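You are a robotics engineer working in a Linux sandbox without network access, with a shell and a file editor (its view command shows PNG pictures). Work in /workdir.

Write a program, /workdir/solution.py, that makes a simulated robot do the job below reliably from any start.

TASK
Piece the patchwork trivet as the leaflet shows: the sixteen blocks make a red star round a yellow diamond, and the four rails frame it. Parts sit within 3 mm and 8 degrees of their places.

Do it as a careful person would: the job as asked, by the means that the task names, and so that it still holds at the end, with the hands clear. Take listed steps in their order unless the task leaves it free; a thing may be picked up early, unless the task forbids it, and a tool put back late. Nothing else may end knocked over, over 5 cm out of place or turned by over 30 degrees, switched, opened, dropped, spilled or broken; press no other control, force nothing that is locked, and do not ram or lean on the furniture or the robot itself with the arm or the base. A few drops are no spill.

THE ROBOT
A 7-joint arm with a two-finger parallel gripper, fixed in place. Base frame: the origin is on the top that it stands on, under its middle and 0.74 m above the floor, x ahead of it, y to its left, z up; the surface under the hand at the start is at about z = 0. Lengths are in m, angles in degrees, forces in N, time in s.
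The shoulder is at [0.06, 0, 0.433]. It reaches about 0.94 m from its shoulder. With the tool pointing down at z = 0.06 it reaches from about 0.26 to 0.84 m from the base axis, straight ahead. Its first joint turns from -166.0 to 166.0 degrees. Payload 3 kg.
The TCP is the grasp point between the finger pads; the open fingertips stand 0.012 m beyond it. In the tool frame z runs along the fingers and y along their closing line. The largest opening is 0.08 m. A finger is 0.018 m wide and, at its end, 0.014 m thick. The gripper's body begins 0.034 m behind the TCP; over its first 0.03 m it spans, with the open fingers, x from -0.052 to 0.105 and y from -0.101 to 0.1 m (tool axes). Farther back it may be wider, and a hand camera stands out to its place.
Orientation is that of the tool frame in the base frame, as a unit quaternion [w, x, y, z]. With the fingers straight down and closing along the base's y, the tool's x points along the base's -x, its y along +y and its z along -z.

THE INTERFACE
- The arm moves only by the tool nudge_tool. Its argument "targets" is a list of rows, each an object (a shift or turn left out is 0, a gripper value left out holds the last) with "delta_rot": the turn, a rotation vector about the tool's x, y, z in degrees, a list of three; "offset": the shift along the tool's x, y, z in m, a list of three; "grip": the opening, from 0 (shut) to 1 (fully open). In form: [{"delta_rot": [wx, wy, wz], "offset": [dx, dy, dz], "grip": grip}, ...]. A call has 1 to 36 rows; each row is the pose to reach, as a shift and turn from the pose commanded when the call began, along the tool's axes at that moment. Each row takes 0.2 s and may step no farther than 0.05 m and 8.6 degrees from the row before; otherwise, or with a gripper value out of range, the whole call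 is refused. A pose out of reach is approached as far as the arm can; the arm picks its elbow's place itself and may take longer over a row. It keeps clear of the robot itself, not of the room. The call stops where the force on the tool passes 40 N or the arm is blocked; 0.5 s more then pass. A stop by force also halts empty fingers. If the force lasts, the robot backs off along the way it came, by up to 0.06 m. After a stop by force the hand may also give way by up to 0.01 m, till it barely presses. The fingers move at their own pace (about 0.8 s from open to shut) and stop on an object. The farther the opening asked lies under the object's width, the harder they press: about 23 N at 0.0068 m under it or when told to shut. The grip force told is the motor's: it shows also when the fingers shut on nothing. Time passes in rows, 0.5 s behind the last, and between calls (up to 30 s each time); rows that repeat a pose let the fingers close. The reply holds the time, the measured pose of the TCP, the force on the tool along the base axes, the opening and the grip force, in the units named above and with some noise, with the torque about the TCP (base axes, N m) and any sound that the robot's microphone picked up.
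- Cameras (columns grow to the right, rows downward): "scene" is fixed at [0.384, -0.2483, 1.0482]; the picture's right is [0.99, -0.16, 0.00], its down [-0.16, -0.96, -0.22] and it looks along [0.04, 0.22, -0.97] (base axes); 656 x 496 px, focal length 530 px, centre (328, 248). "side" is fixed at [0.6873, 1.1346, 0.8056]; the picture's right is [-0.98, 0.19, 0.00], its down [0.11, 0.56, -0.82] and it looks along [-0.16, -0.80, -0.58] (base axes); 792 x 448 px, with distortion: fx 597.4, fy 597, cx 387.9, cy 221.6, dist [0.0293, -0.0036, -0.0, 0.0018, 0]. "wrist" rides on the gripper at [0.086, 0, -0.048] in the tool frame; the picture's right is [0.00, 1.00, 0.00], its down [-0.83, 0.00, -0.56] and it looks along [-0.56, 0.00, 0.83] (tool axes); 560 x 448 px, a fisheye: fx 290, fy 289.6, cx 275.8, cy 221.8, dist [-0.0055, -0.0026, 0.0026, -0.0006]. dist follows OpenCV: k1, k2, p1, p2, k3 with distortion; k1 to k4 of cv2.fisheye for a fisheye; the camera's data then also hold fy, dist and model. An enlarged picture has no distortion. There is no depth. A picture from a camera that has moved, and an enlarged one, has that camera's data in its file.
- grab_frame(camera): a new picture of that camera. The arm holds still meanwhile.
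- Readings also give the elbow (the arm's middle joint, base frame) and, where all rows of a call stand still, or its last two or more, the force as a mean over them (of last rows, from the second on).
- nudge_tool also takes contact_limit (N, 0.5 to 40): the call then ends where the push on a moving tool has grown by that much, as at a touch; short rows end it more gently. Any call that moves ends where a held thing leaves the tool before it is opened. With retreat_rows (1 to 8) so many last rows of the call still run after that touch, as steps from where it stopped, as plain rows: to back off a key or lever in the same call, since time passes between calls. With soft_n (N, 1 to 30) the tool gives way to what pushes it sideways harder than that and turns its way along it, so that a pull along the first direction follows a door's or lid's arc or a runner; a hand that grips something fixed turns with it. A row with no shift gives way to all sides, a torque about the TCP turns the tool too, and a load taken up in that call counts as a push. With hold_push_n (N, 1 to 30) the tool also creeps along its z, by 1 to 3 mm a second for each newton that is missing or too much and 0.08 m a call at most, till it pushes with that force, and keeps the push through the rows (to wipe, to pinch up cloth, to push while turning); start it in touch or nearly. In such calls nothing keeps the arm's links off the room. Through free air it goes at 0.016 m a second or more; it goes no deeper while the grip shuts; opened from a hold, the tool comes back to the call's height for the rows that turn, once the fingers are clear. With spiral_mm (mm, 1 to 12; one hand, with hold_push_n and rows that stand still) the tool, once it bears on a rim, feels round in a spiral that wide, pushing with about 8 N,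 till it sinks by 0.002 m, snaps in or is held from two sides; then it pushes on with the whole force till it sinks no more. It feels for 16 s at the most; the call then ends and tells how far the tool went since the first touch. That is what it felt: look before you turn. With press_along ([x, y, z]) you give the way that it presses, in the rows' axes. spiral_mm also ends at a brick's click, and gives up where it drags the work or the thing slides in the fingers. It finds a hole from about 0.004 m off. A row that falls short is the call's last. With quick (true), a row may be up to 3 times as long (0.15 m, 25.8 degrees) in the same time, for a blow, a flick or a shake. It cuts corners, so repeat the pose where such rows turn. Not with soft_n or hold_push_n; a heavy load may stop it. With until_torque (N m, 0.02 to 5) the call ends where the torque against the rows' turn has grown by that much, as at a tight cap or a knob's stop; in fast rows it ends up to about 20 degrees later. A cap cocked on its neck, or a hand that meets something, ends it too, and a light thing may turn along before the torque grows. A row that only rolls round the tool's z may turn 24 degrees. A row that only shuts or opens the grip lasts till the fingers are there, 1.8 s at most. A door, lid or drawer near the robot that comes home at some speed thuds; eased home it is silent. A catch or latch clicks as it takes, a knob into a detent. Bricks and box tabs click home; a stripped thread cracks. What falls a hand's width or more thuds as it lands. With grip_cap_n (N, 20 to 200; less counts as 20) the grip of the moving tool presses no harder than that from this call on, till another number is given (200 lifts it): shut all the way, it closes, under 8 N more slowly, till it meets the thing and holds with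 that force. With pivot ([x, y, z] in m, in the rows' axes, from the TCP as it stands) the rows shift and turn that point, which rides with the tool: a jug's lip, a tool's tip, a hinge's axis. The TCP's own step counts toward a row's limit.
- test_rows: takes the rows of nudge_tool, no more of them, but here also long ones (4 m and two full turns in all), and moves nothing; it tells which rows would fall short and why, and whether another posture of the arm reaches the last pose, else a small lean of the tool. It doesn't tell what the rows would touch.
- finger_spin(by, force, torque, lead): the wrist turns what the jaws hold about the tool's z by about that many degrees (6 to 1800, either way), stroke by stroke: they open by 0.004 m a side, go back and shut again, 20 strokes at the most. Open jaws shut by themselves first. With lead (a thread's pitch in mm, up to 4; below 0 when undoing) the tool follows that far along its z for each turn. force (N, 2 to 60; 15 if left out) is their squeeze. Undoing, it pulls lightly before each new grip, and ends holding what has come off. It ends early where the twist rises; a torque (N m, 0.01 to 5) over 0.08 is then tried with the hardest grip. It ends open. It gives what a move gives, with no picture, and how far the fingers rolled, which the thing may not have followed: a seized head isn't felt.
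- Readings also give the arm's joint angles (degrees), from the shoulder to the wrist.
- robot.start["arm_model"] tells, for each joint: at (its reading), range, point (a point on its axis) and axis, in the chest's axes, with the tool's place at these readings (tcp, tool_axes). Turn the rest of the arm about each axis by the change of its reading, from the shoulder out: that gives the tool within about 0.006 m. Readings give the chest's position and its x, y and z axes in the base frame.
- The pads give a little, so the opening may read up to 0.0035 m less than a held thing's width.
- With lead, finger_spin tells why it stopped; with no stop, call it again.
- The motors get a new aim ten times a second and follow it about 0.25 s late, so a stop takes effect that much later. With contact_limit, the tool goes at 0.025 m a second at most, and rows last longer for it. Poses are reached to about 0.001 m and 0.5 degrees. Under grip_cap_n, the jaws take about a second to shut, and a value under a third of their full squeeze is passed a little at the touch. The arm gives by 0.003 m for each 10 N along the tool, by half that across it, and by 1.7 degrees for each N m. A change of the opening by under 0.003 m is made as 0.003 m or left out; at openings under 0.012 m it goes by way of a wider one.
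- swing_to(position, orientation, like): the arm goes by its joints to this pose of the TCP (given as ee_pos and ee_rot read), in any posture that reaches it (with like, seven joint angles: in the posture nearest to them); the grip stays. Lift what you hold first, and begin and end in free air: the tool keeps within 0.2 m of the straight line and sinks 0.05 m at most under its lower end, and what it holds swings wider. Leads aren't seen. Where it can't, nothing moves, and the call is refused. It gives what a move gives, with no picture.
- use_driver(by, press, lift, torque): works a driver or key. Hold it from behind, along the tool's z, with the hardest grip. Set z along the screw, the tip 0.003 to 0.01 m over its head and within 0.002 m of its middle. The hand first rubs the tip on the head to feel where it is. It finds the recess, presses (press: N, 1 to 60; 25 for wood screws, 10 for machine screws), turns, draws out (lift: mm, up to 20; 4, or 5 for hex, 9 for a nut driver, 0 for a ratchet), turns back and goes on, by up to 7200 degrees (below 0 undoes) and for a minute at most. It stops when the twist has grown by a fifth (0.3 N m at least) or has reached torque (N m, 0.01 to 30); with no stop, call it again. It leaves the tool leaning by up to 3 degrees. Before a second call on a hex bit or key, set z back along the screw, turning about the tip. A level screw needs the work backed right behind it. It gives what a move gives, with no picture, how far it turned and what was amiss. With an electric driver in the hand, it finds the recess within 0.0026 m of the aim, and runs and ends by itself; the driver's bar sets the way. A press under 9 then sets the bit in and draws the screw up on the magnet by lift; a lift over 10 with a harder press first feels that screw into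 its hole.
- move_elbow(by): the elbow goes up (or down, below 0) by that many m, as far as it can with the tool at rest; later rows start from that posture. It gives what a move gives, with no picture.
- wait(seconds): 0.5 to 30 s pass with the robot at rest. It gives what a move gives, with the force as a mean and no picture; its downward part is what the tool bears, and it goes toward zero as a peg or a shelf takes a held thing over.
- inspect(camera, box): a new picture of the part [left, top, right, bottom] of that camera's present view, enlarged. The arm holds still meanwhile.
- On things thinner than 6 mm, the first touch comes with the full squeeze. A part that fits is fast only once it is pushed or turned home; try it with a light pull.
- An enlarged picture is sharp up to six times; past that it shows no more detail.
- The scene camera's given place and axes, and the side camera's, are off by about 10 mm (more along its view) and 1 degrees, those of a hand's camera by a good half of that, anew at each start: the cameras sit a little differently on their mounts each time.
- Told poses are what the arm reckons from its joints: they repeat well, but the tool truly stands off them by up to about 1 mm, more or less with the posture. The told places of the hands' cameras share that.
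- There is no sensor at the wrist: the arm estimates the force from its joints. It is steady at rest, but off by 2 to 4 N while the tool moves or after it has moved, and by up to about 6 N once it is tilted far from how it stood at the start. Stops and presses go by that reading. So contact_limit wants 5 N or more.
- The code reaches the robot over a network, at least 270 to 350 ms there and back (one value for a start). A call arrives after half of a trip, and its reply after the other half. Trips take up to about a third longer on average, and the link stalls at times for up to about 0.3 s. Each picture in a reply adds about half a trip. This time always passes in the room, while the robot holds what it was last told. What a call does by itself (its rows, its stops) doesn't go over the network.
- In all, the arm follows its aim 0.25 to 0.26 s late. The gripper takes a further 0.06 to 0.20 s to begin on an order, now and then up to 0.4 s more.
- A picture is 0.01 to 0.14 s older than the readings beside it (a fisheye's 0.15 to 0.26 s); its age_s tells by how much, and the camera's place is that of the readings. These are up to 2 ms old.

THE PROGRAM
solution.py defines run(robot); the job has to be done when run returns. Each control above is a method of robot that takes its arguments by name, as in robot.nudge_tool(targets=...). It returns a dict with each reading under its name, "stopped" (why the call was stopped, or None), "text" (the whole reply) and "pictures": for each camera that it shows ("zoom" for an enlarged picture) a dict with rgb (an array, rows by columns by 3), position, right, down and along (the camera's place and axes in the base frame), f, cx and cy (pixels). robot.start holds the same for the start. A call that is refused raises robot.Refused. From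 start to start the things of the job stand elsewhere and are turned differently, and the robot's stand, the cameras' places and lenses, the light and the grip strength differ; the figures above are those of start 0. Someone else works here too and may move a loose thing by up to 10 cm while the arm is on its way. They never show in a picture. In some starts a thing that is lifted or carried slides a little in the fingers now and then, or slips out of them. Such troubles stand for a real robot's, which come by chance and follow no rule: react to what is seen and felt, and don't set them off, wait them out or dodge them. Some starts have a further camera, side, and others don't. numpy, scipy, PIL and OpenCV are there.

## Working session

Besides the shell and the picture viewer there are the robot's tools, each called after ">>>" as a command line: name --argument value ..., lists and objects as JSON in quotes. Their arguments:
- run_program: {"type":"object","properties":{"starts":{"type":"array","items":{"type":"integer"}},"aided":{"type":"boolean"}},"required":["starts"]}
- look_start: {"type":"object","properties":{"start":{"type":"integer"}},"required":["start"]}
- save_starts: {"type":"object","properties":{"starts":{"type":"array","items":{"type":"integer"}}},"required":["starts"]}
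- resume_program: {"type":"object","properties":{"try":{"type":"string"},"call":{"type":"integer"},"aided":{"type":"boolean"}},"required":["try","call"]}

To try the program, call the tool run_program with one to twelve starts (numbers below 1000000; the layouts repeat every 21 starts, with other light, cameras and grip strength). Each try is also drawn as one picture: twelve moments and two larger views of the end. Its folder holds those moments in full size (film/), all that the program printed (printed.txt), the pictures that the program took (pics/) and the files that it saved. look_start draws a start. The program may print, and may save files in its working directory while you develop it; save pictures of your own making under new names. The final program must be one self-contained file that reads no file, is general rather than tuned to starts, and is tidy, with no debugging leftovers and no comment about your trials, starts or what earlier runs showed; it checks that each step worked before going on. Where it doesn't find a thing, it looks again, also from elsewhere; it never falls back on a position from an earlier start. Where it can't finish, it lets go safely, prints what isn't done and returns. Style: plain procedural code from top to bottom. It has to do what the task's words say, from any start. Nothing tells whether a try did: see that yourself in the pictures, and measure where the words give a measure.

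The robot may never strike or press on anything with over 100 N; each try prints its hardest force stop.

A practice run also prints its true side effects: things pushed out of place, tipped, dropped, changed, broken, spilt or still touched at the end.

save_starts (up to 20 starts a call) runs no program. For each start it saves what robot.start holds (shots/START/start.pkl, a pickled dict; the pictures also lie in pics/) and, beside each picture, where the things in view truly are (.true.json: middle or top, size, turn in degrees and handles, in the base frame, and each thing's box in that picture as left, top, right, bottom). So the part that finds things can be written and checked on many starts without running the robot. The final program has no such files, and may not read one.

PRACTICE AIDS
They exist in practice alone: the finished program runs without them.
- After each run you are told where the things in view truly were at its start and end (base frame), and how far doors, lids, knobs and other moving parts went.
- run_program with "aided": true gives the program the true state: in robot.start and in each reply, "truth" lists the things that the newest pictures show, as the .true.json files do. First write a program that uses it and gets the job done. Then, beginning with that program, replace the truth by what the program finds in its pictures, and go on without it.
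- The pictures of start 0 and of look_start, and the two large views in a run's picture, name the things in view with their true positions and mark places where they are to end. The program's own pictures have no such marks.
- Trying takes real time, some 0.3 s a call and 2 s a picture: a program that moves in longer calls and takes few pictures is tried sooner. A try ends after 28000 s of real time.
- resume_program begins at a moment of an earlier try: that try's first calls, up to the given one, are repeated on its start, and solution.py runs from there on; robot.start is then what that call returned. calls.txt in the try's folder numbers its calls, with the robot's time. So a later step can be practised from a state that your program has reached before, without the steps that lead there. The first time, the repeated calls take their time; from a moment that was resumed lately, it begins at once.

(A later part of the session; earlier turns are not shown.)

View /workdir/tmp/m0.png

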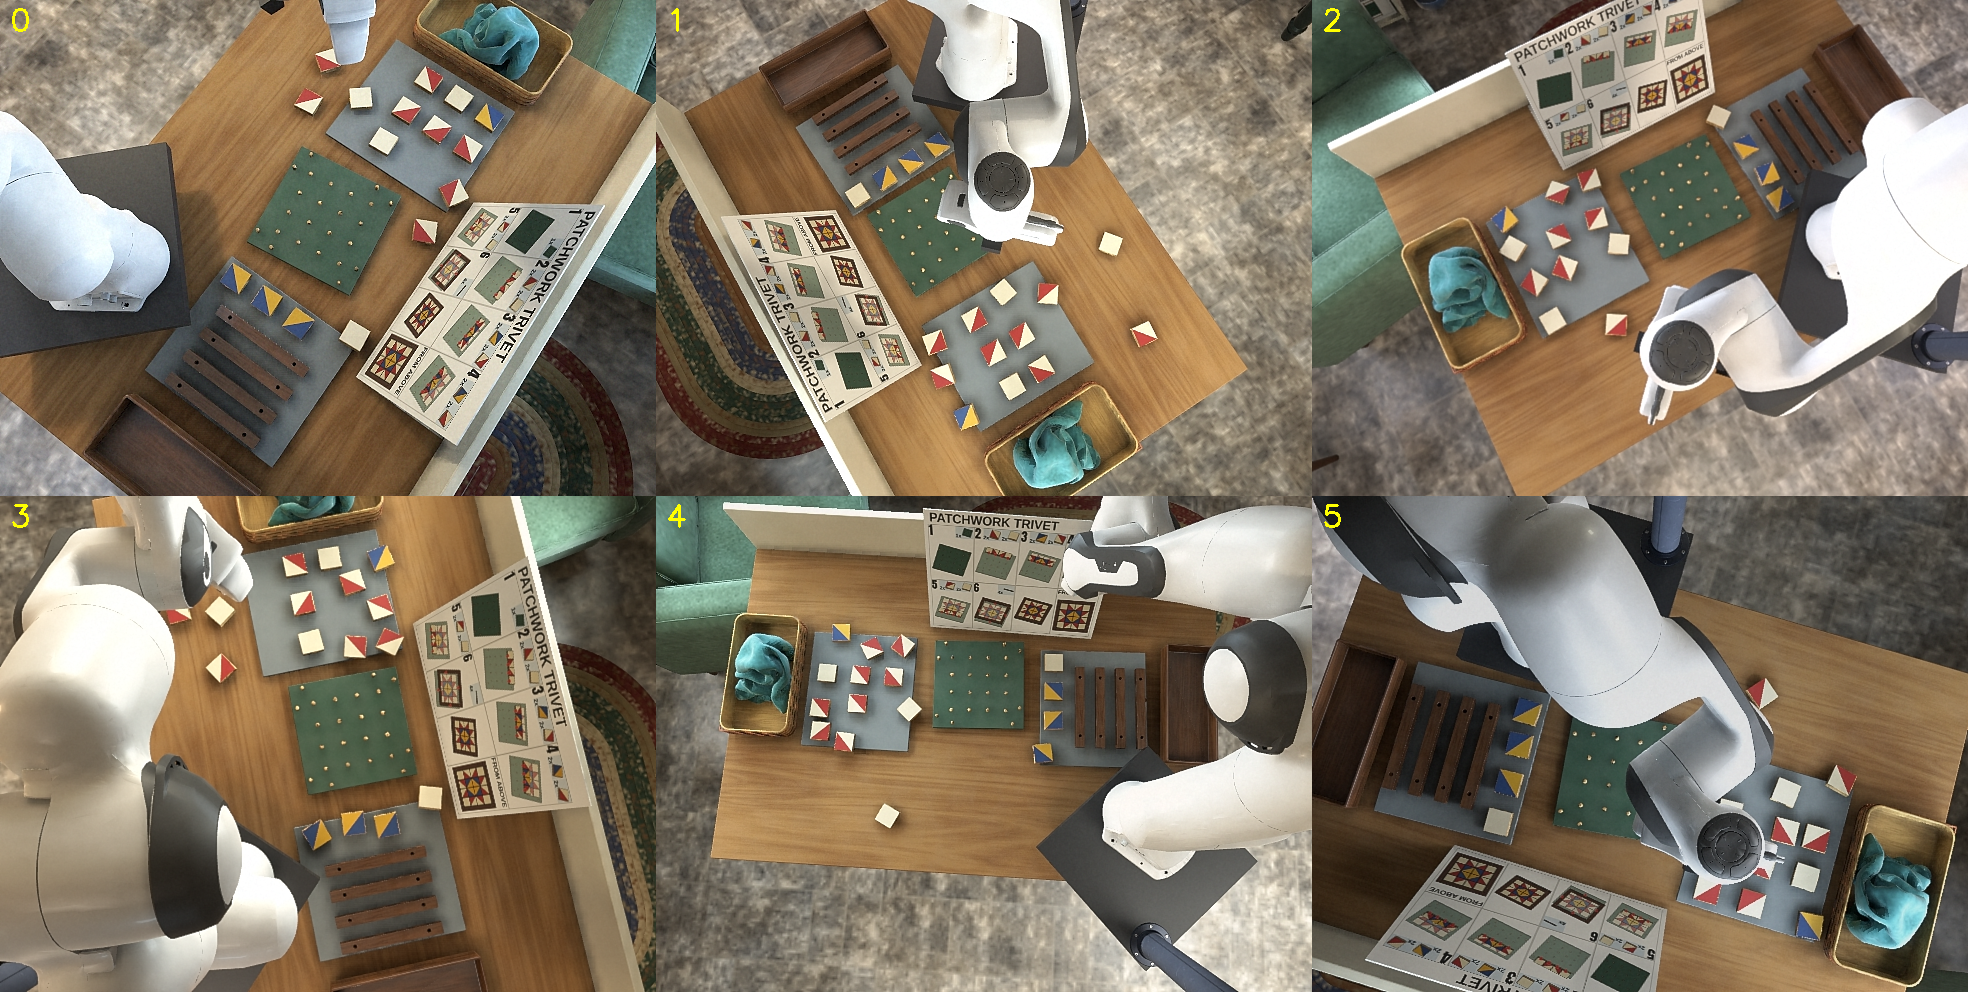

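View /workdir/tmp/m1.png

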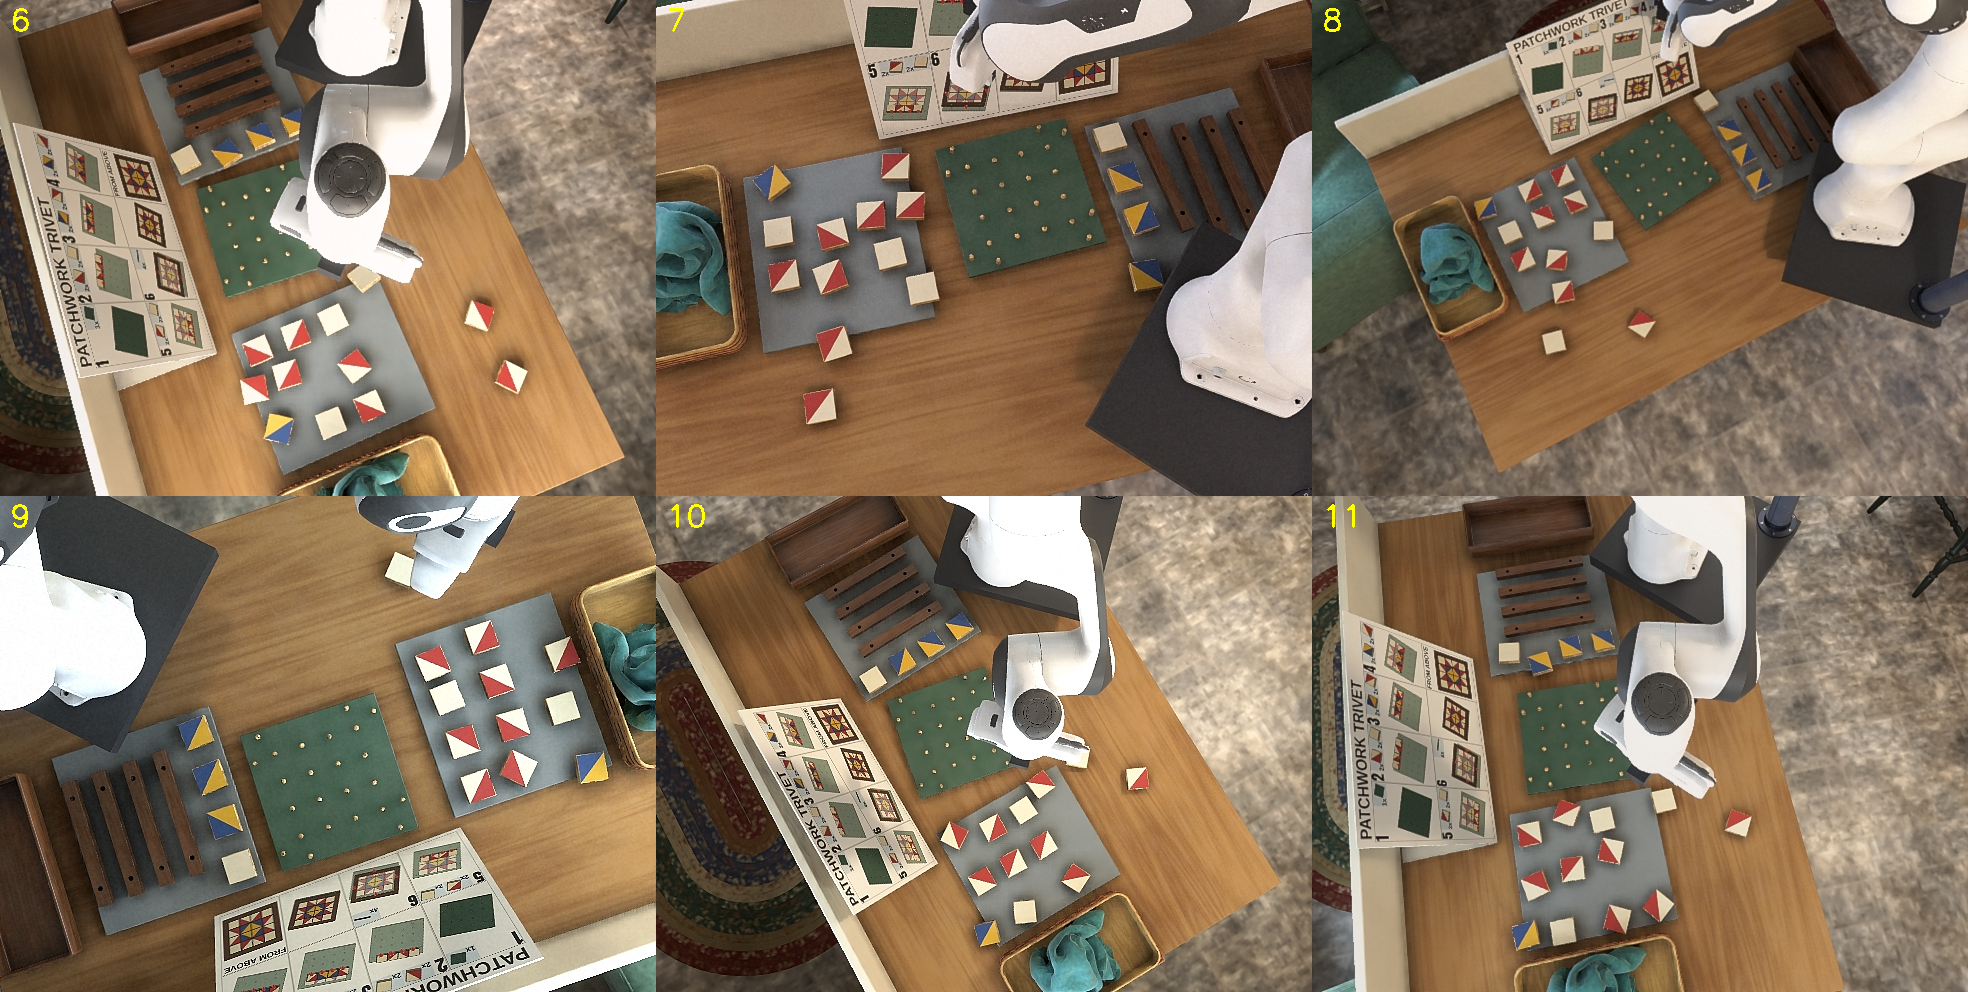

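View /workdir/tmp/m2.png

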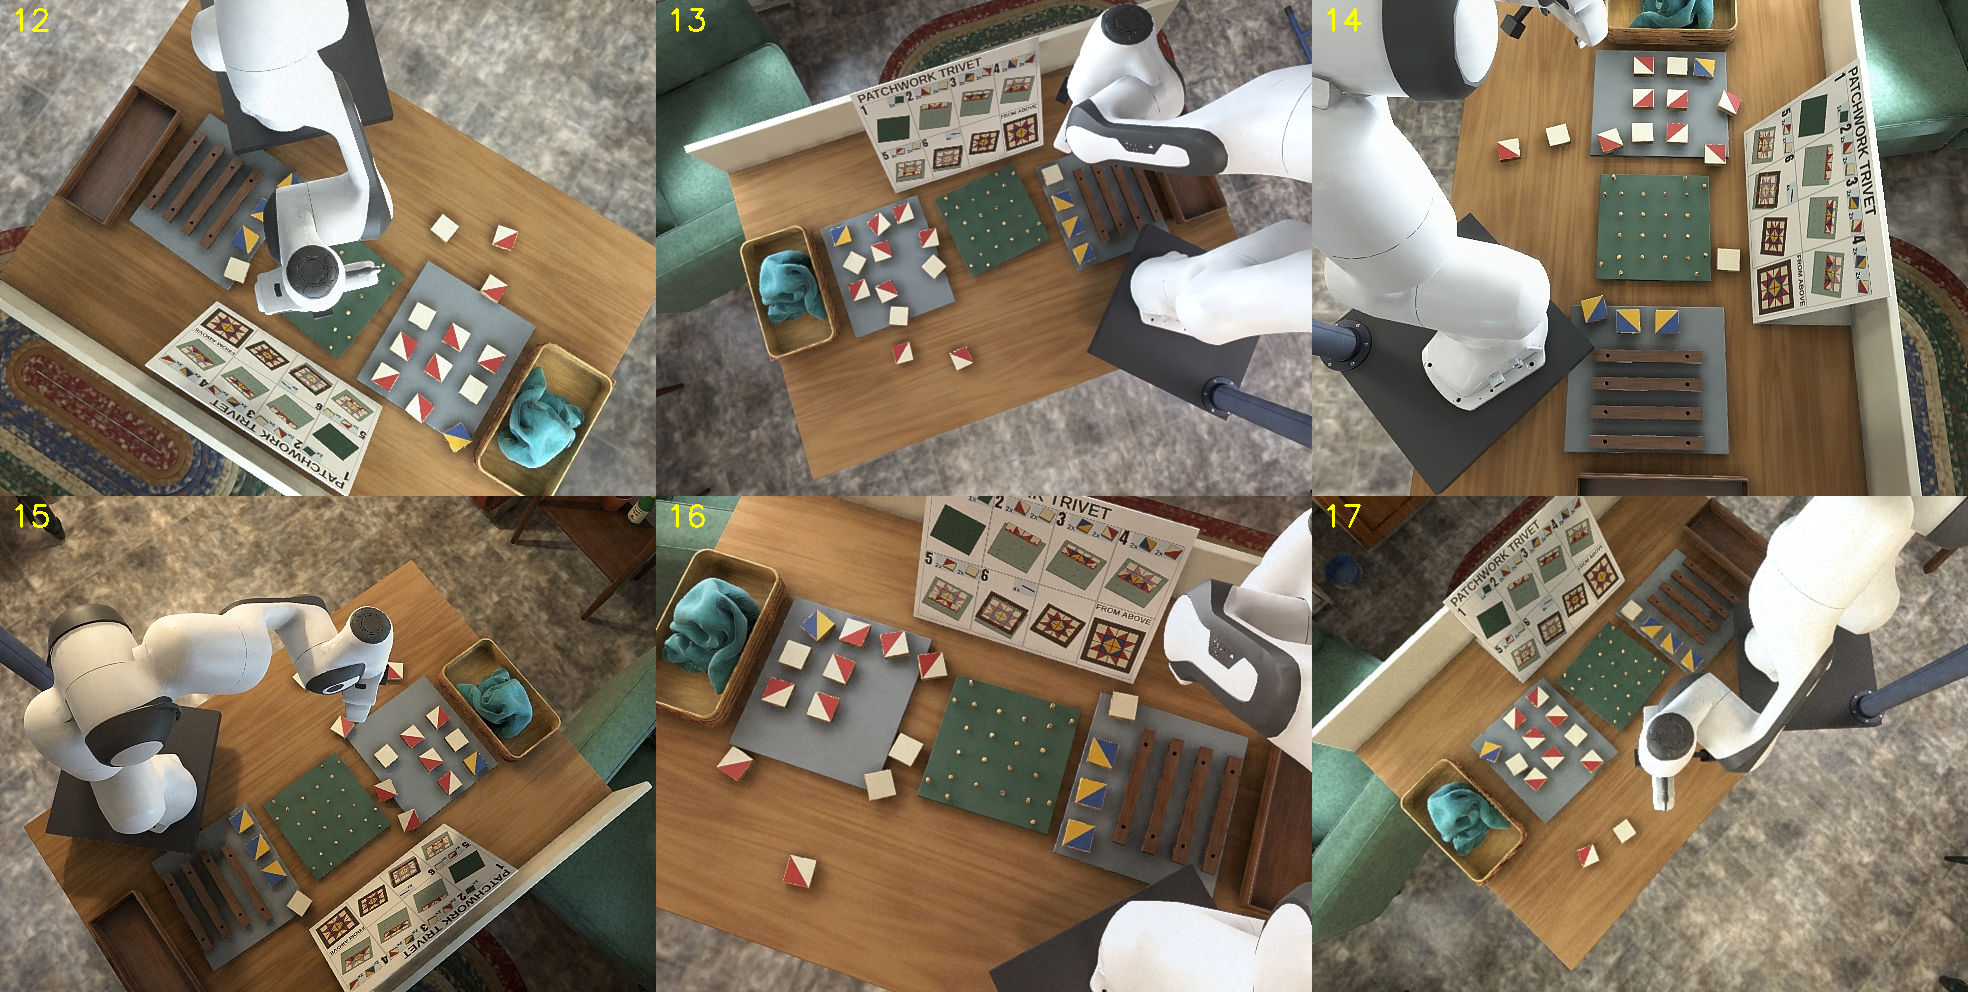

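View /workdir/tmp/m3.png

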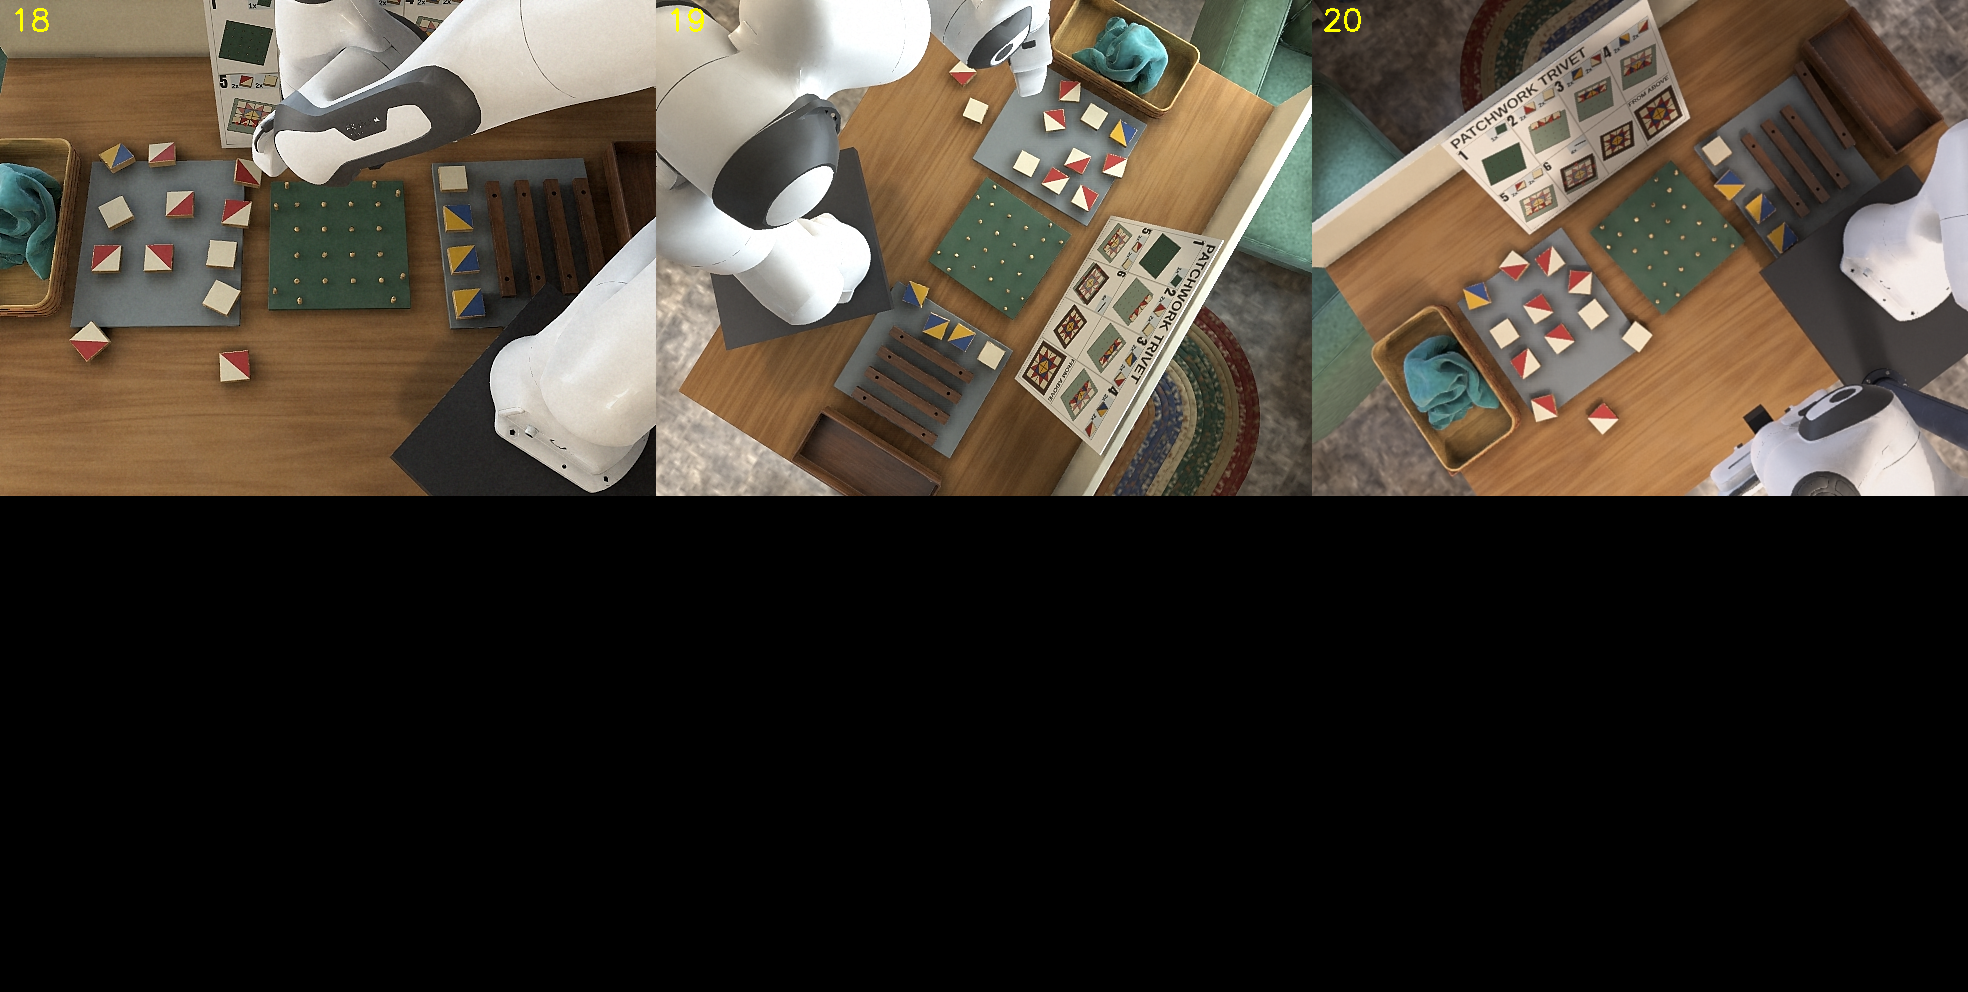

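```bash
cd /workdir; python -c "
import json,numpy as np
for i in range(21):
    seen={}
    for c in ['scene','wrist','side']:
        d=json.load(open(f'shots/{i}/pics/000_{c}.true.json'))
        for x in d['things']:
            seen[(x['name'],tuple(x['centre']))]=x
    print('---',i,len(seen))
    for k,x in seen.items():
        r=np.hypot(x['centre'][0]-0.06,x['centre'][1])
        if x['tilt']>0 or 'block' not in x['name'] or r<0.22 or r>0.74: print('  ',x['name'],x['centre'],x['size'],x['yaw'],x['tilt'],x['foot_top_z'],round(r,3))
"
cat > solution.py <<'EOF'
import numpy as np, pickle
def run(robot):
    print(robot.start.keys())
    for t in robot.start.get('truth', []): print(t)
    r = robot.inspect(camera='side', box=[205,55,395,235])
    r = robot.inspect(camera='scene', box=[350,190,610,450])
    r = robot.inspect(camera='scene', box=[350,300,470,420])
    r = robot.inspect(camera='scene', box=[240,140,410,300])
    r = robot.inspect(camera='scene', box=[150,250,340,460])
    r = robot.inspect(camera='side', box=[340,160,500,280])
    r = robot.inspect(camera='wrist', box=[280,40,400,150])
    print({k:v for k,v in r['pictures']['zoom'].items() if k!='rgb'}, r['pictures']['zoom']['rgb'].shape)
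    print(r['text'])
EOF
```

```text
--- 0 16
   trivet backboard [0.421, 0.043, 0.013] [0.23, 0.23, 0.026] 52.0 0 [0.0, 0.026] 0.364
   blue and yellow quilt block [0.794, 0.196, 0.015] [0.045, 0.045, 0.014] 133.0 0 [0.008, 0.022] 0.76
   blue and yellow quilt block [0.23, -0.049, 0.015] [0.045, 0.045, 0.014] -43.0 0 [0.008, 0.022] 0.177
   cream quilt block [0.437, -0.196, 0.013] [0.045, 0.045, 0.014] -41.0 15 [0.0, 0.026] 0.425
--- 1 16
   trivet backboard [0.425, -0.02, 0.013] [0.23, 0.23, 0.026] -135.0 0 [0.0, 0.026] 0.366
   red and cream quilt block [0.745, 0.085, 0.013] [0.045, 0.045, 0.014] 122.0 14 [0.0, 0.026] 0.69
   blue and yellow quilt block [0.818, 0.157, 0.013] [0.045, 0.045, 0.014] 37.0 15 [0.0, 0.026] 0.774
   blue and yellow quilt block [0.22, -0.06, 0.015] [0.045, 0.045, 0.014] -40.0 0 [0.008, 0.022] 0.171
--- 2 16
   trivet backboard [0.396, -0.026, 0.013] [0.23, 0.23, 0.026] -137.0 0 [0.0, 0.026] 0.337
   blue and yellow quilt block [0.225, -0.128, 0.015] [0.045, 0.045, 0.014] 126.0 0 [0.008, 0.022] 0.209
   blue and yellow quilt block [0.181, -0.077, 0.015] [0.045, 0.045, 0.014] -42.0 0 [0.008, 0.022] 0.143
--- 3 16
   trivet backboard [0.426, -0.026, 0.013] [0.23, 0.23, 0.026] -136.0 0 [0.0, 0.026] 0.367
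   blue and yellow quilt block [0.207, -0.083, 0.015] [0.045, 0.045, 0.014] -115.0 0 [0.008, 0.022] 0.169
   cream quilt block [0.395, -0.236, 0.014] [0.045, 0.045, 0.014] -154.0 17 [-0.001, 0.029] 0.41
--- 4 16
   trivet backboard [0.536, 0.048, 0.013] [0.23, 0.23, 0.026] -132.0 0 [0.0, 0.026] 0.478
   cream quilt block [0.811, 0.32, 0.015] [0.045, 0.045, 0.014] 134.0 0 [0.008, 0.022] 0.816
   red and cream quilt block [0.752, 0.39, 0.015] [0.045, 0.045, 0.014] 43.0 0 [0.008, 0.022] 0.794
   red and cream quilt block [0.787, 0.193, 0.015] [0.045, 0.045, 0.014] 76.0 0 [0.008, 0.022] 0.752
   blue and yellow quilt block [0.872, 0.225, 0.015] [0.045, 0.045, 0.014] -131.0 0 [0.008, 0.022] 0.843
   red and cream quilt block [0.705, 0.426, 0.015] [0.045, 0.045, 0.014] -47.0 0 [0.008, 0.022] 0.773
--- 5 16
   trivet backboard [0.263, 0.216, 0.013] [0.23, 0.23, 0.026] -173.0 0 [0.0, 0.026] 0.296
   blue and yellow quilt block [0.264, 0.01, 0.015] [0.045, 0.045, 0.014] 6.0 0 [0.008, 0.022] 0.204
   blue and yellow quilt block [0.199, 0.005, 0.015] [0.045, 0.045, 0.014] 0.0 0 [0.008, 0.022] 0.139
   red and cream quilt block [0.152, 0.62, 0.013] [0.045, 0.045, 0.014] -103.0 15 [0.0, 0.027] 0.627
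--- 6 16
   trivet backboard [0.443, -0.016, 0.013] [0.23, 0.23, 0.026] -48.0 0 [0.0, 0.026] 0.383
   blue and yellow quilt block [0.224, -0.057, 0.015] [0.045, 0.045, 0.014] -41.0 0 [0.008, 0.022] 0.174
--- 7 16
   trivet backboard [0.416, -0.055, 0.013] [0.23, 0.23, 0.026] -133.0 0 [0.0, 0.026] 0.36
   red and cream quilt block [0.527, 0.306, 0.013] [0.045, 0.045, 0.014] 140.0 15 [0.0, 0.026] 0.558
   blue and yellow quilt block [0.226, -0.121, 0.015] [0.045, 0.045, 0.014] -39.0 0 [0.008, 0.022] 0.205
   blue and yellow quilt block [0.174, -0.041, 0.015] [0.045, 0.045, 0.014] 42.0 0 [0.008, 0.022] 0.121
--- 8 16
   trivet backboard [0.501, 0.016, 0.013] [0.23, 0.23, 0.026] 144.0 0 [0.0, 0.026] 0.441
   cream quilt block [0.776, 0.284, 0.015] [0.045, 0.045, 0.014] 134.0 0 [0.008, 0.022] 0.77
   red and cream quilt block [0.723, 0.337, 0.015] [0.045, 0.045, 0.014] 135.0 0 [0.008, 0.022] 0.744
   blue and yellow quilt block [0.854, 0.247, 0.015] [0.045, 0.045, 0.014] -55.0 0 [0.008, 0.022] 0.832
   blue and yellow quilt block [0.252, -0.028, 0.015] [0.045, 0.045, 0.014] -43.0 0 [0.008, 0.022] 0.194
--- 9 16
   trivet backboard [0.457, -0.024, 0.013] [0.23, 0.23, 0.026] -136.0 0 [0.0, 0.026] 0.398
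   blue and yellow quilt block [0.823, 0.184, 0.015] [0.045, 0.045, 0.014] -55.0 0 [0.008, 0.022] 0.785
   blue and yellow quilt block [0.23, -0.049, 0.015] [0.045, 0.045, 0.014] -43.0 0 [0.008, 0.022] 0.177
--- 10 16
   trivet backboard [0.442, -0.008, 0.013] [0.23, 0.23, 0.026] 35.0 0 [0.0, 0.026] 0.382
   cream quilt block [0.772, 0.238, 0.015] [0.045, 0.045, 0.014] 110.0 0 [0.008, 0.022] 0.751
   blue and yellow quilt block [0.834, 0.174, 0.014] [0.045, 0.045, 0.014] 31.0 15 [0.0, 0.027] 0.793
   blue and yellow quilt block [0.21, -0.058, 0.015] [0.045, 0.045, 0.014] -40.0 0 [0.008, 0.022] 0.161
--- 11 16
   trivet backboard [0.483, 0.061, 0.013] [0.23, 0.23, 0.026] -137.0 0 [0.0, 0.026] 0.427
   cream quilt block [0.822, 0.278, 0.015] [0.045, 0.045, 0.014] 135.0 0 [0.008, 0.022] 0.811
   red and cream quilt block [0.68, 0.405, 0.015] [0.045, 0.045, 0.014] 85.0 0 [0.008, 0.022] 0.741
   red and cream quilt block [0.745, 0.353, 0.015] [0.045, 0.045, 0.014] 109.0 0 [0.008, 0.022] 0.771
   red and cream quilt block [0.783, 0.182, 0.015] [0.045, 0.045, 0.014] -32.0 0 [0.008, 0.022] 0.746
   blue and yellow quilt block [0.867, 0.222, 0.015] [0.045, 0.045, 0.014] 50.0 0 [0.008, 0.022] 0.837
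   blue and yellow quilt block [0.268, -0.014, 0.015] [0.045, 0.045, 0.014] -42.0 0 [0.008, 0.022] 0.208
--- 12 16
   trivet backboard [0.456, 0.006, 0.013] [0.23, 0.23, 0.026] 128.0 0 [0.0, 0.026] 0.396
   red and cream quilt block [0.546, 0.347, 0.011] [0.045, 0.045, 0.014] 133.0 12 [0.0, 0.023] 0.597
   blue and yellow quilt block [0.828, 0.193, 0.015] [0.045, 0.045, 0.014] -73.0 0 [0.008, 0.022] 0.792
   blue and yellow quilt block [0.23, -0.029, 0.015] [0.045, 0.045, 0.014] -152.0 0 [0.008, 0.022] 0.172
--- 13 16
   trivet backboard [0.496, 0.012, 0.013] [0.23, 0.23, 0.026] -128.0 0 [0.0, 0.026] 0.436
   cream quilt block [0.764, 0.272, 0.015] [0.045, 0.045, 0.014] 89.0 0 [0.008, 0.022] 0.755
   blue and yellow quilt block [0.829, 0.225, 0.015] [0.045, 0.045, 0.014] 134.0 0 [0.008, 0.022] 0.801
   blue and yellow quilt block [0.242, -0.011, 0.015] [0.045, 0.045, 0.014] -41.0 0 [0.008, 0.022] 0.182
--- 14 16
   trivet backboard [0.403, -0.021, 0.013] [0.23, 0.23, 0.026] -135.0 0 [0.0, 0.026] 0.344
   red and cream quilt block [0.722, 0.068, 0.015] [0.045, 0.045, 0.014] 116.0 17 [-0.001, 0.03] 0.665
   blue and yellow quilt block [0.229, -0.129, 0.015] [0.045, 0.045, 0.014] -42.0 0 [0.008, 0.022] 0.213
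   blue and yellow quilt block [0.197, -0.067, 0.015] [0.045, 0.045, 0.014] 61.0 0 [0.008, 0.022] 0.153
--- 15 16
   trivet backboard [0.438, 0.014, 0.013] [0.23, 0.23, 0.026] -135.0 0 [0.0, 0.026] 0.378
   blue and yellow quilt block [0.794, 0.196, 0.015] [0.045, 0.045, 0.014] 133.0 0 [0.008, 0.022] 0.76
   blue and yellow quilt block [0.234, -0.033, 0.015] [0.045, 0.045, 0.014] -46.0 0 [0.008, 0.022] 0.177
   red and cream quilt block [0.644, 0.029, 0.014] [0.045, 0.045, 0.014] 119.0 16 [0.0, 0.029] 0.585
   red and cream quilt block [0.578, 0.095, 0.014] [0.045, 0.045, 0.014] 30.0 17 [0.0, 0.029] 0.527
   red and cream quilt block [0.448, 0.243, 0.012] [0.045, 0.045, 0.014] 152.0 15 [0.0, 0.025] 0.458
--- 16 16
   trivet backboard [0.454, 0.035, 0.013] [0.23, 0.23, 0.026] -43.0 0 [0.0, 0.026] 0.396
   cream quilt block [0.776, 0.285, 0.015] [0.045, 0.045, 0.014] 134.0 0 [0.008, 0.022] 0.771
   red and cream quilt block [0.723, 0.338, 0.015] [0.045, 0.045, 0.014] 135.0 0 [0.008, 0.022] 0.744
   blue and yellow quilt block [0.812, 0.226, 0.015] [0.045, 0.045, 0.014] -158.0 0 [0.008, 0.022] 0.785
   blue and yellow quilt block [0.266, -0.014, 0.015] [0.045, 0.045, 0.014] -42.0 0 [0.008, 0.022] 0.206
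   red and cream quilt block [0.651, 0.074, 0.012] [0.045, 0.045, 0.014] 165.0 10 [0.0, 0.024] 0.596
--- 17 16
   trivet backboard [0.475, 0.027, 0.013] [0.23, 0.23, 0.026] -131.0 0 [0.0, 0.026] 0.416
   blue and yellow quilt block [0.813, 0.23, 0.015] [0.045, 0.045, 0.014] -110.0 0 [0.008, 0.022] 0.787
   blue and yellow quilt block [0.257, -0.003, 0.015] [0.045, 0.045, 0.014] -42.0 0 [0.008, 0.022] 0.197
--- 18 16
   trivet backboard [0.438, 0.014, 0.013] [0.23, 0.23, 0.026] -135.0 0 [0.0, 0.026] 0.378
   red and cream quilt block [0.774, 0.111, 0.013] [0.045, 0.045, 0.014] -38.0 15 [0.0, 0.026] 0.723
   blue and yellow quilt block [0.825, 0.171, 0.015] [0.045, 0.045, 0.014] -4.0 16 [-0.001, 0.03] 0.784
   blue and yellow quilt block [0.213, -0.054, 0.015] [0.045, 0.045, 0.014] -41.0 0 [0.008, 0.022] 0.162
   red and cream quilt block [0.639, 0.031, 0.014] [0.045, 0.045, 0.014] -139.0 18 [0.0, 0.028] 0.58
   red and cream quilt block [0.6, 0.408, 0.011] [0.045, 0.045, 0.014] -94.0 9 [0.0, 0.023] 0.677
--- 19 16
   trivet backboard [0.394, -0.056, 0.013] [0.23, 0.23, 0.026] 41.0 0 [0.0, 0.026] 0.339
   blue and yellow quilt block [0.189, -0.11, 0.015] [0.045, 0.045, 0.014] -35.0 0 [0.008, 0.022] 0.17
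--- 20 16
   trivet backboard [0.312, 0.314, 0.013] [0.23, 0.23, 0.026] -84.0 0 [0.0, 0.026] 0.403
   cream quilt block [0.347, 0.7, 0.015] [0.045, 0.045, 0.014] 179.0 0 [0.008, 0.022] 0.757
   blue and yellow quilt block [0.445, 0.703, 0.015] [0.045, 0.045, 0.014] 73.0 0 [0.008, 0.022] 0.802
   blue and yellow quilt block [0.17, 0.125, 0.015] [0.045, 0.045, 0.014] 2.0 0 [0.008, 0.022] 0.167
```

>>> run_program --starts '[0]' --aided true

```text
start 0: the program ran to its end; ended at 4 s after 7 calls; force stops 0; side effects: none; picture: runs/003_start0/film.png
truly, at the start (base frame, m): trivet backboard middle [0.421, 0.043, 0.013], turned 52.0 degrees; cream quilt block middle [0.741, 0.249, 0.015], turned 134.0 degrees; red and cream quilt block middle [0.431, 0.301, 0.007], turned -129.0 degrees; red and cream quilt block middle [0.688, 0.302, 0.015], turned 135.0 degrees; cream quilt block middle [0.567, 0.182, 0.015], turned -132.0 degrees; red and cream quilt block middle [0.734, 0.136, 0.015], turned -44.0 degrees; blue and yellow quilt block middle [0.283, -0.102, 0.015], turned -42.0 degrees; blue and yellow quilt block middle [0.794, 0.196, 0.015], turned 133.0 degrees; red and cream quilt block middle [0.628, 0.242, 0.015], turned 46.0 degrees; red and cream quilt block middle [0.681, 0.189, 0.015], turned 42.0 degrees; blue and yellow quilt block middle [0.336, -0.155, 0.015], turned 45.0 degrees; blue and yellow quilt block middle [0.23, -0.049, 0.015], turned -43.0 degrees; red and cream quilt block middle [0.684, 0.048, 0.015], turned -76.0 degrees; cream quilt block middle [0.437, -0.196, 0.013], turned -41.0 degrees; red and cream quilt block middle [0.612, -0.018, 0.007], turned -19.0 degrees; red and cream quilt block middle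 [0.487, 0.389, 0.007], turned 9.0 degrees
truly, at the end (base frame, m): trivet backboard middle [0.421, 0.043, 0.013], turned 52.0 degrees; cream quilt block middle [0.741, 0.249, 0.015], turned 134.0 degrees; red and cream quilt block middle [0.431, 0.301, 0.007], turned -129.0 degrees; red and cream quilt block middle [0.688, 0.302, 0.015], turned 135.0 degrees; cream quilt block middle [0.567, 0.182, 0.015], turned -132.0 degrees; red and cream quilt block middle [0.734, 0.136, 0.015], turned -44.0 degrees; blue and yellow quilt block middle [0.283, -0.102, 0.015], turned -42.0 degrees; blue and yellow quilt block middle [0.794, 0.196, 0.015], turned 133.0 degrees; red and cream quilt block middle [0.628, 0.242, 0.015], turned 46.0 degrees; red and cream quilt block middle [0.681, 0.189, 0.015], turned 42.0 degrees; blue and yellow quilt block middle [0.336, -0.155, 0.015], turned 45.0 degrees; blue and yellow quilt block middle [0.23, -0.049, 0.015], turned -43.0 degrees; red and cream quilt block middle [0.684, 0.048, 0.015], turned -76.0 degrees; cream quilt block middle [0.437, -0.196, 0.013], turned -41.0 degrees; red and cream quilt block middle [0.612, -0.018, 0.007], turned -19.0 degrees; red and cream quilt block middle [0.487, 0.389, 0.007], turned 9.0 degrees
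008, 0.022]}
{'name': 'red and cream quilt block', 'centre': [0.431, 0.301, 0.007], 'size': [0.045, 0.045, 0.014], 'yaw': -129.0, 'tilt': 0, 'foot_top_z': [0.0, 0.014]}
{'name': 'red and cream quilt block', 'centre': [0.688, 0.302, 0.015], 'size': [0.045, 0.045, 0.014], 'yaw': 135.0, 'tilt': 0, 'foot_top_z': [0.008, 0.022]}
{'name': 'cream quilt block', 'centre': [0.567, 0.182, 0.015], 'size': [0.045, 0.045, 0.014], 'yaw': -132.0, 'tilt': 0, 'foot_top_z': [0.008, 0.022]}
{'name': 'red and cream quilt block', 'centre': [0.734, 0.136, 0.015], 'size': [0.045, 0.045, 0.014], 'yaw': -44.0, 'tilt': 0, 'foot_top_z': [0.008, 0.022]}
{'name': 'blue and yellow quilt block', 'centre': [0.283, -0.102, 0.015], 'size': [0.045, 0.045, 0.014], 'yaw': -42.0, 'tilt': 0, 'foot_top_z': [0.008, 0.022]}
{'name': 'blue and yellow quilt block', 'centre': [0.794, 0.196, 0.015], 'size': [0.045, 0.045, 0.014], 'yaw': 133.0, 'tilt': 0, 'foot_top_z': [0.008, 0.022]}
{'name': 'red and cream quilt block', 'centre': [0.628, 0.242, 0.015], 'size': [0.045, 0.045, 0.014], 'yaw': 46.0, 'tilt': 0, 'foot_top_z': [0.008, 0.022]}
{'name': 'red and cream quilt block', 'centre': [0.681, 0.189, 0.015], 'size': [0.045, 0.045, 0.014], 'yaw': 42.0, 'tilt': 0, 'foot_top_z': [0.008, 0.022]}
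{'name': 'blue and yellow quilt block', 'centre': [0.336, -0.155, 0.015], 'size': [0.045, 0.045, 0.014], 'yaw': 45.0, 'tilt': 0, 'foot_top_z': [0.008, 0.022]}
{'name': 'blue and yellow quilt block', 'centre': [0.23, -0.049, 0.015], 'size': [0.045, 0.045, 0.014], 'yaw': -43.0, 'tilt': 0, 'foot_top_z': [0.008, 0.022]}
{'name': 'red and cream quilt block', 'centre': [0.684, 0.048, 0.015], 'size': [0.045, 0.045, 0.014], 'yaw': -76.0, 'tilt': 0, 'foot_top_z': [0.008, 0.022]}
{'name': 'cream quilt block', 'centre': [0.437, -0.196, 0.013], 'size': [0.045, 0.045, 0.014], 'yaw': -41.0, 'tilt': 15, 'foot_top_z': [0.0, 0.026]}
{'name': 'red and cream quilt block', 'centre': [0.612, -0.018, 0.007], 'size': [0.045, 0.045, 0.014], 'yaw': -19.0, 'tilt': 0, 'foot_top_z': [0.0, 0.014]}
{'name': 'red and cream quilt block', 'centre': [0.487, 0.389, 0.007], 'size': [0.045, 0.045, 0.014], 'yaw': 9.0, 'tilt': 0, 'foot_top_z': [0.0, 0.014]}
{'position': array([0.3919, 0.2483, 0.3855]), 'right': array([-1.1e-03,  1.0e+00, -3.0e-04]), 'down': array([0.8278, 0.0011, 0.5611]), 'along': array([ 5.611e-01,  3.000e-04, -8.278e-01]), 'f': 1044.5, 'cx': -9.4, 'cy': 824.3, 'age_s': 0.186} (560, 560, 3)
3.60 times; it has an f, cx and cy of its own
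```

```bash
cd /workdir; ls -R runs/003_start0; cat runs/003_start0/calls.txt; head -c 600 runs/003_start0/printed.txt
```

```text
runs/003_start0:
calls.txt
film
film.png
pics
printed.txt
solution.py

runs/003_start0/film:
00_0s.png
01_0s.png
02_0s.png
03_0s.png
04_0s.png
05_0s.png
06_4s.png
07_4s.png
08_4s.png
09_4s.png
10_4s.png
11_4s.png

runs/003_start0/pics:
000_scene.json
000_scene.png
000_side.json
000_side.png
000_wrist.json
000_wrist.png
001_zoom.json
001_zoom.png
002_zoom.json
002_zoom.png
003_zoom.json
003_zoom.png
004_zoom.json
004_zoom.png
005_zoom.json
005_zoom.png
006_zoom.json
006_zoom.png
007_zoom.json
007_zoom.png
1 0.2 s inspect
2 0.8 s inspect
3 1.3 s inspect
4 1.8 s inspect
5 2.4 s inspect
6 2.9 s inspect
7 3.4 s inspect
dict_keys(['stopped', 'text', 'clock', 'ee_pos', 'ee_rot', 'ft_force', 'moment', 'grip_width', 'grasp_force', 'joint angles', 'elbow', 'chest position', 'chest axes', 'truth', 'pictures', 'arm_model'])
{'name': 'trivet backboard', 'centre': [0.421, 0.043, 0.013], 'size': [0.23, 0.23, 0.026], 'yaw': 52.0, 'tilt': 0, 'foot_top_z': [0.0, 0.026]}
{'name': 'cream quilt block', 'centre': [0.741, 0.249, 0.015], 'size': [0.045, 0.045, 0.014], 'yaw': 134.0, 'tilt': 0, 'foot_top_z': [0.008, 0.022]}
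{'name': 'red and cream quilt block', 'centre': [0.431, 0.301, 0.007], 'size': [0.045, 0.045, 0.014], 'yaw
```

View /workdir/runs/003_start0/film.png

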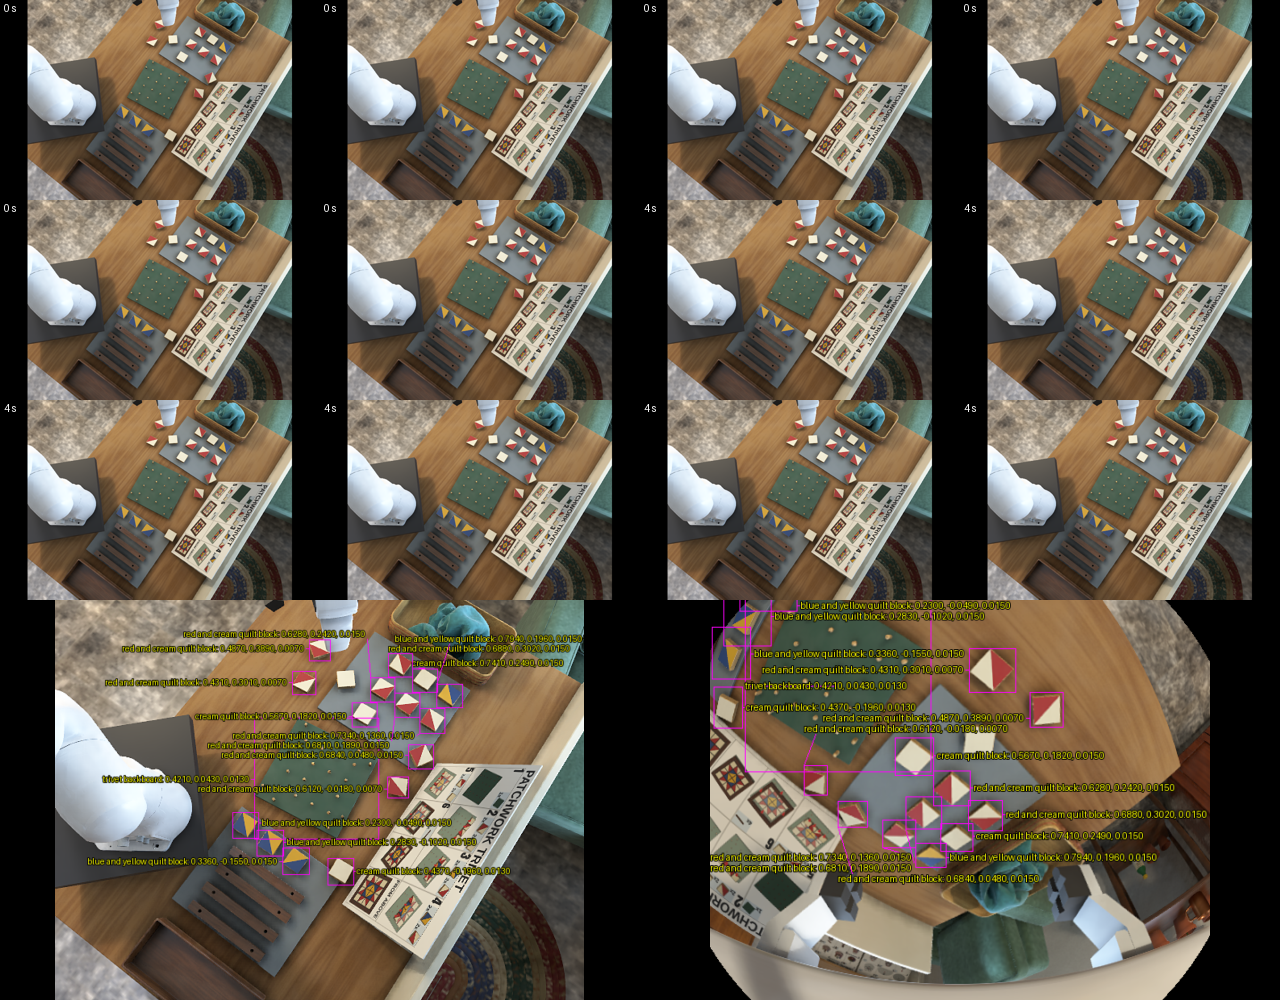

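```bash
cd /workdir; cat > mont.py <<'EOF'
import sys,cv2,numpy as np
def mont(files,out,cols=3,size=None):
    ims=[cv2.imread(f) if isinstance(f,str) else f for f in files]
    if size: ims=[cv2.resize(i,None,fx=size/max(i.shape[:2]),fy=size/max(i.shape[:2]),interpolation=cv2.INTER_AREA) for i in ims]
    h=max(i.shape[0] for i in ims); w=max(i.shape[1] for i in ims)
    rows=(len(ims)+cols-1)//cols
    M=np.zeros((rows*h,cols*w,3),np.uint8)
    for k,i in enumerate(ims):
        M[k//cols*h:k//cols*h+i.shape[0],k%cols*w:k%cols*w+i.shape[1]]=i
        if isinstance(files[k],str): cv2.putText(M,files[k].split('/')[-1][:-4],(k%cols*w+4,k//cols*h+16),0,0.5,(0,255,255),1)
    cv2.imwrite(out,M)
if __name__=='__main__':
    mont(sys.argv[3:],sys.argv[1],int(sys.argv[2]))
EOF
python mont.py tmp/a.png 3 runs/003_start0/pics/00[1-6]_zoom.png
```

```text
(no output)
```

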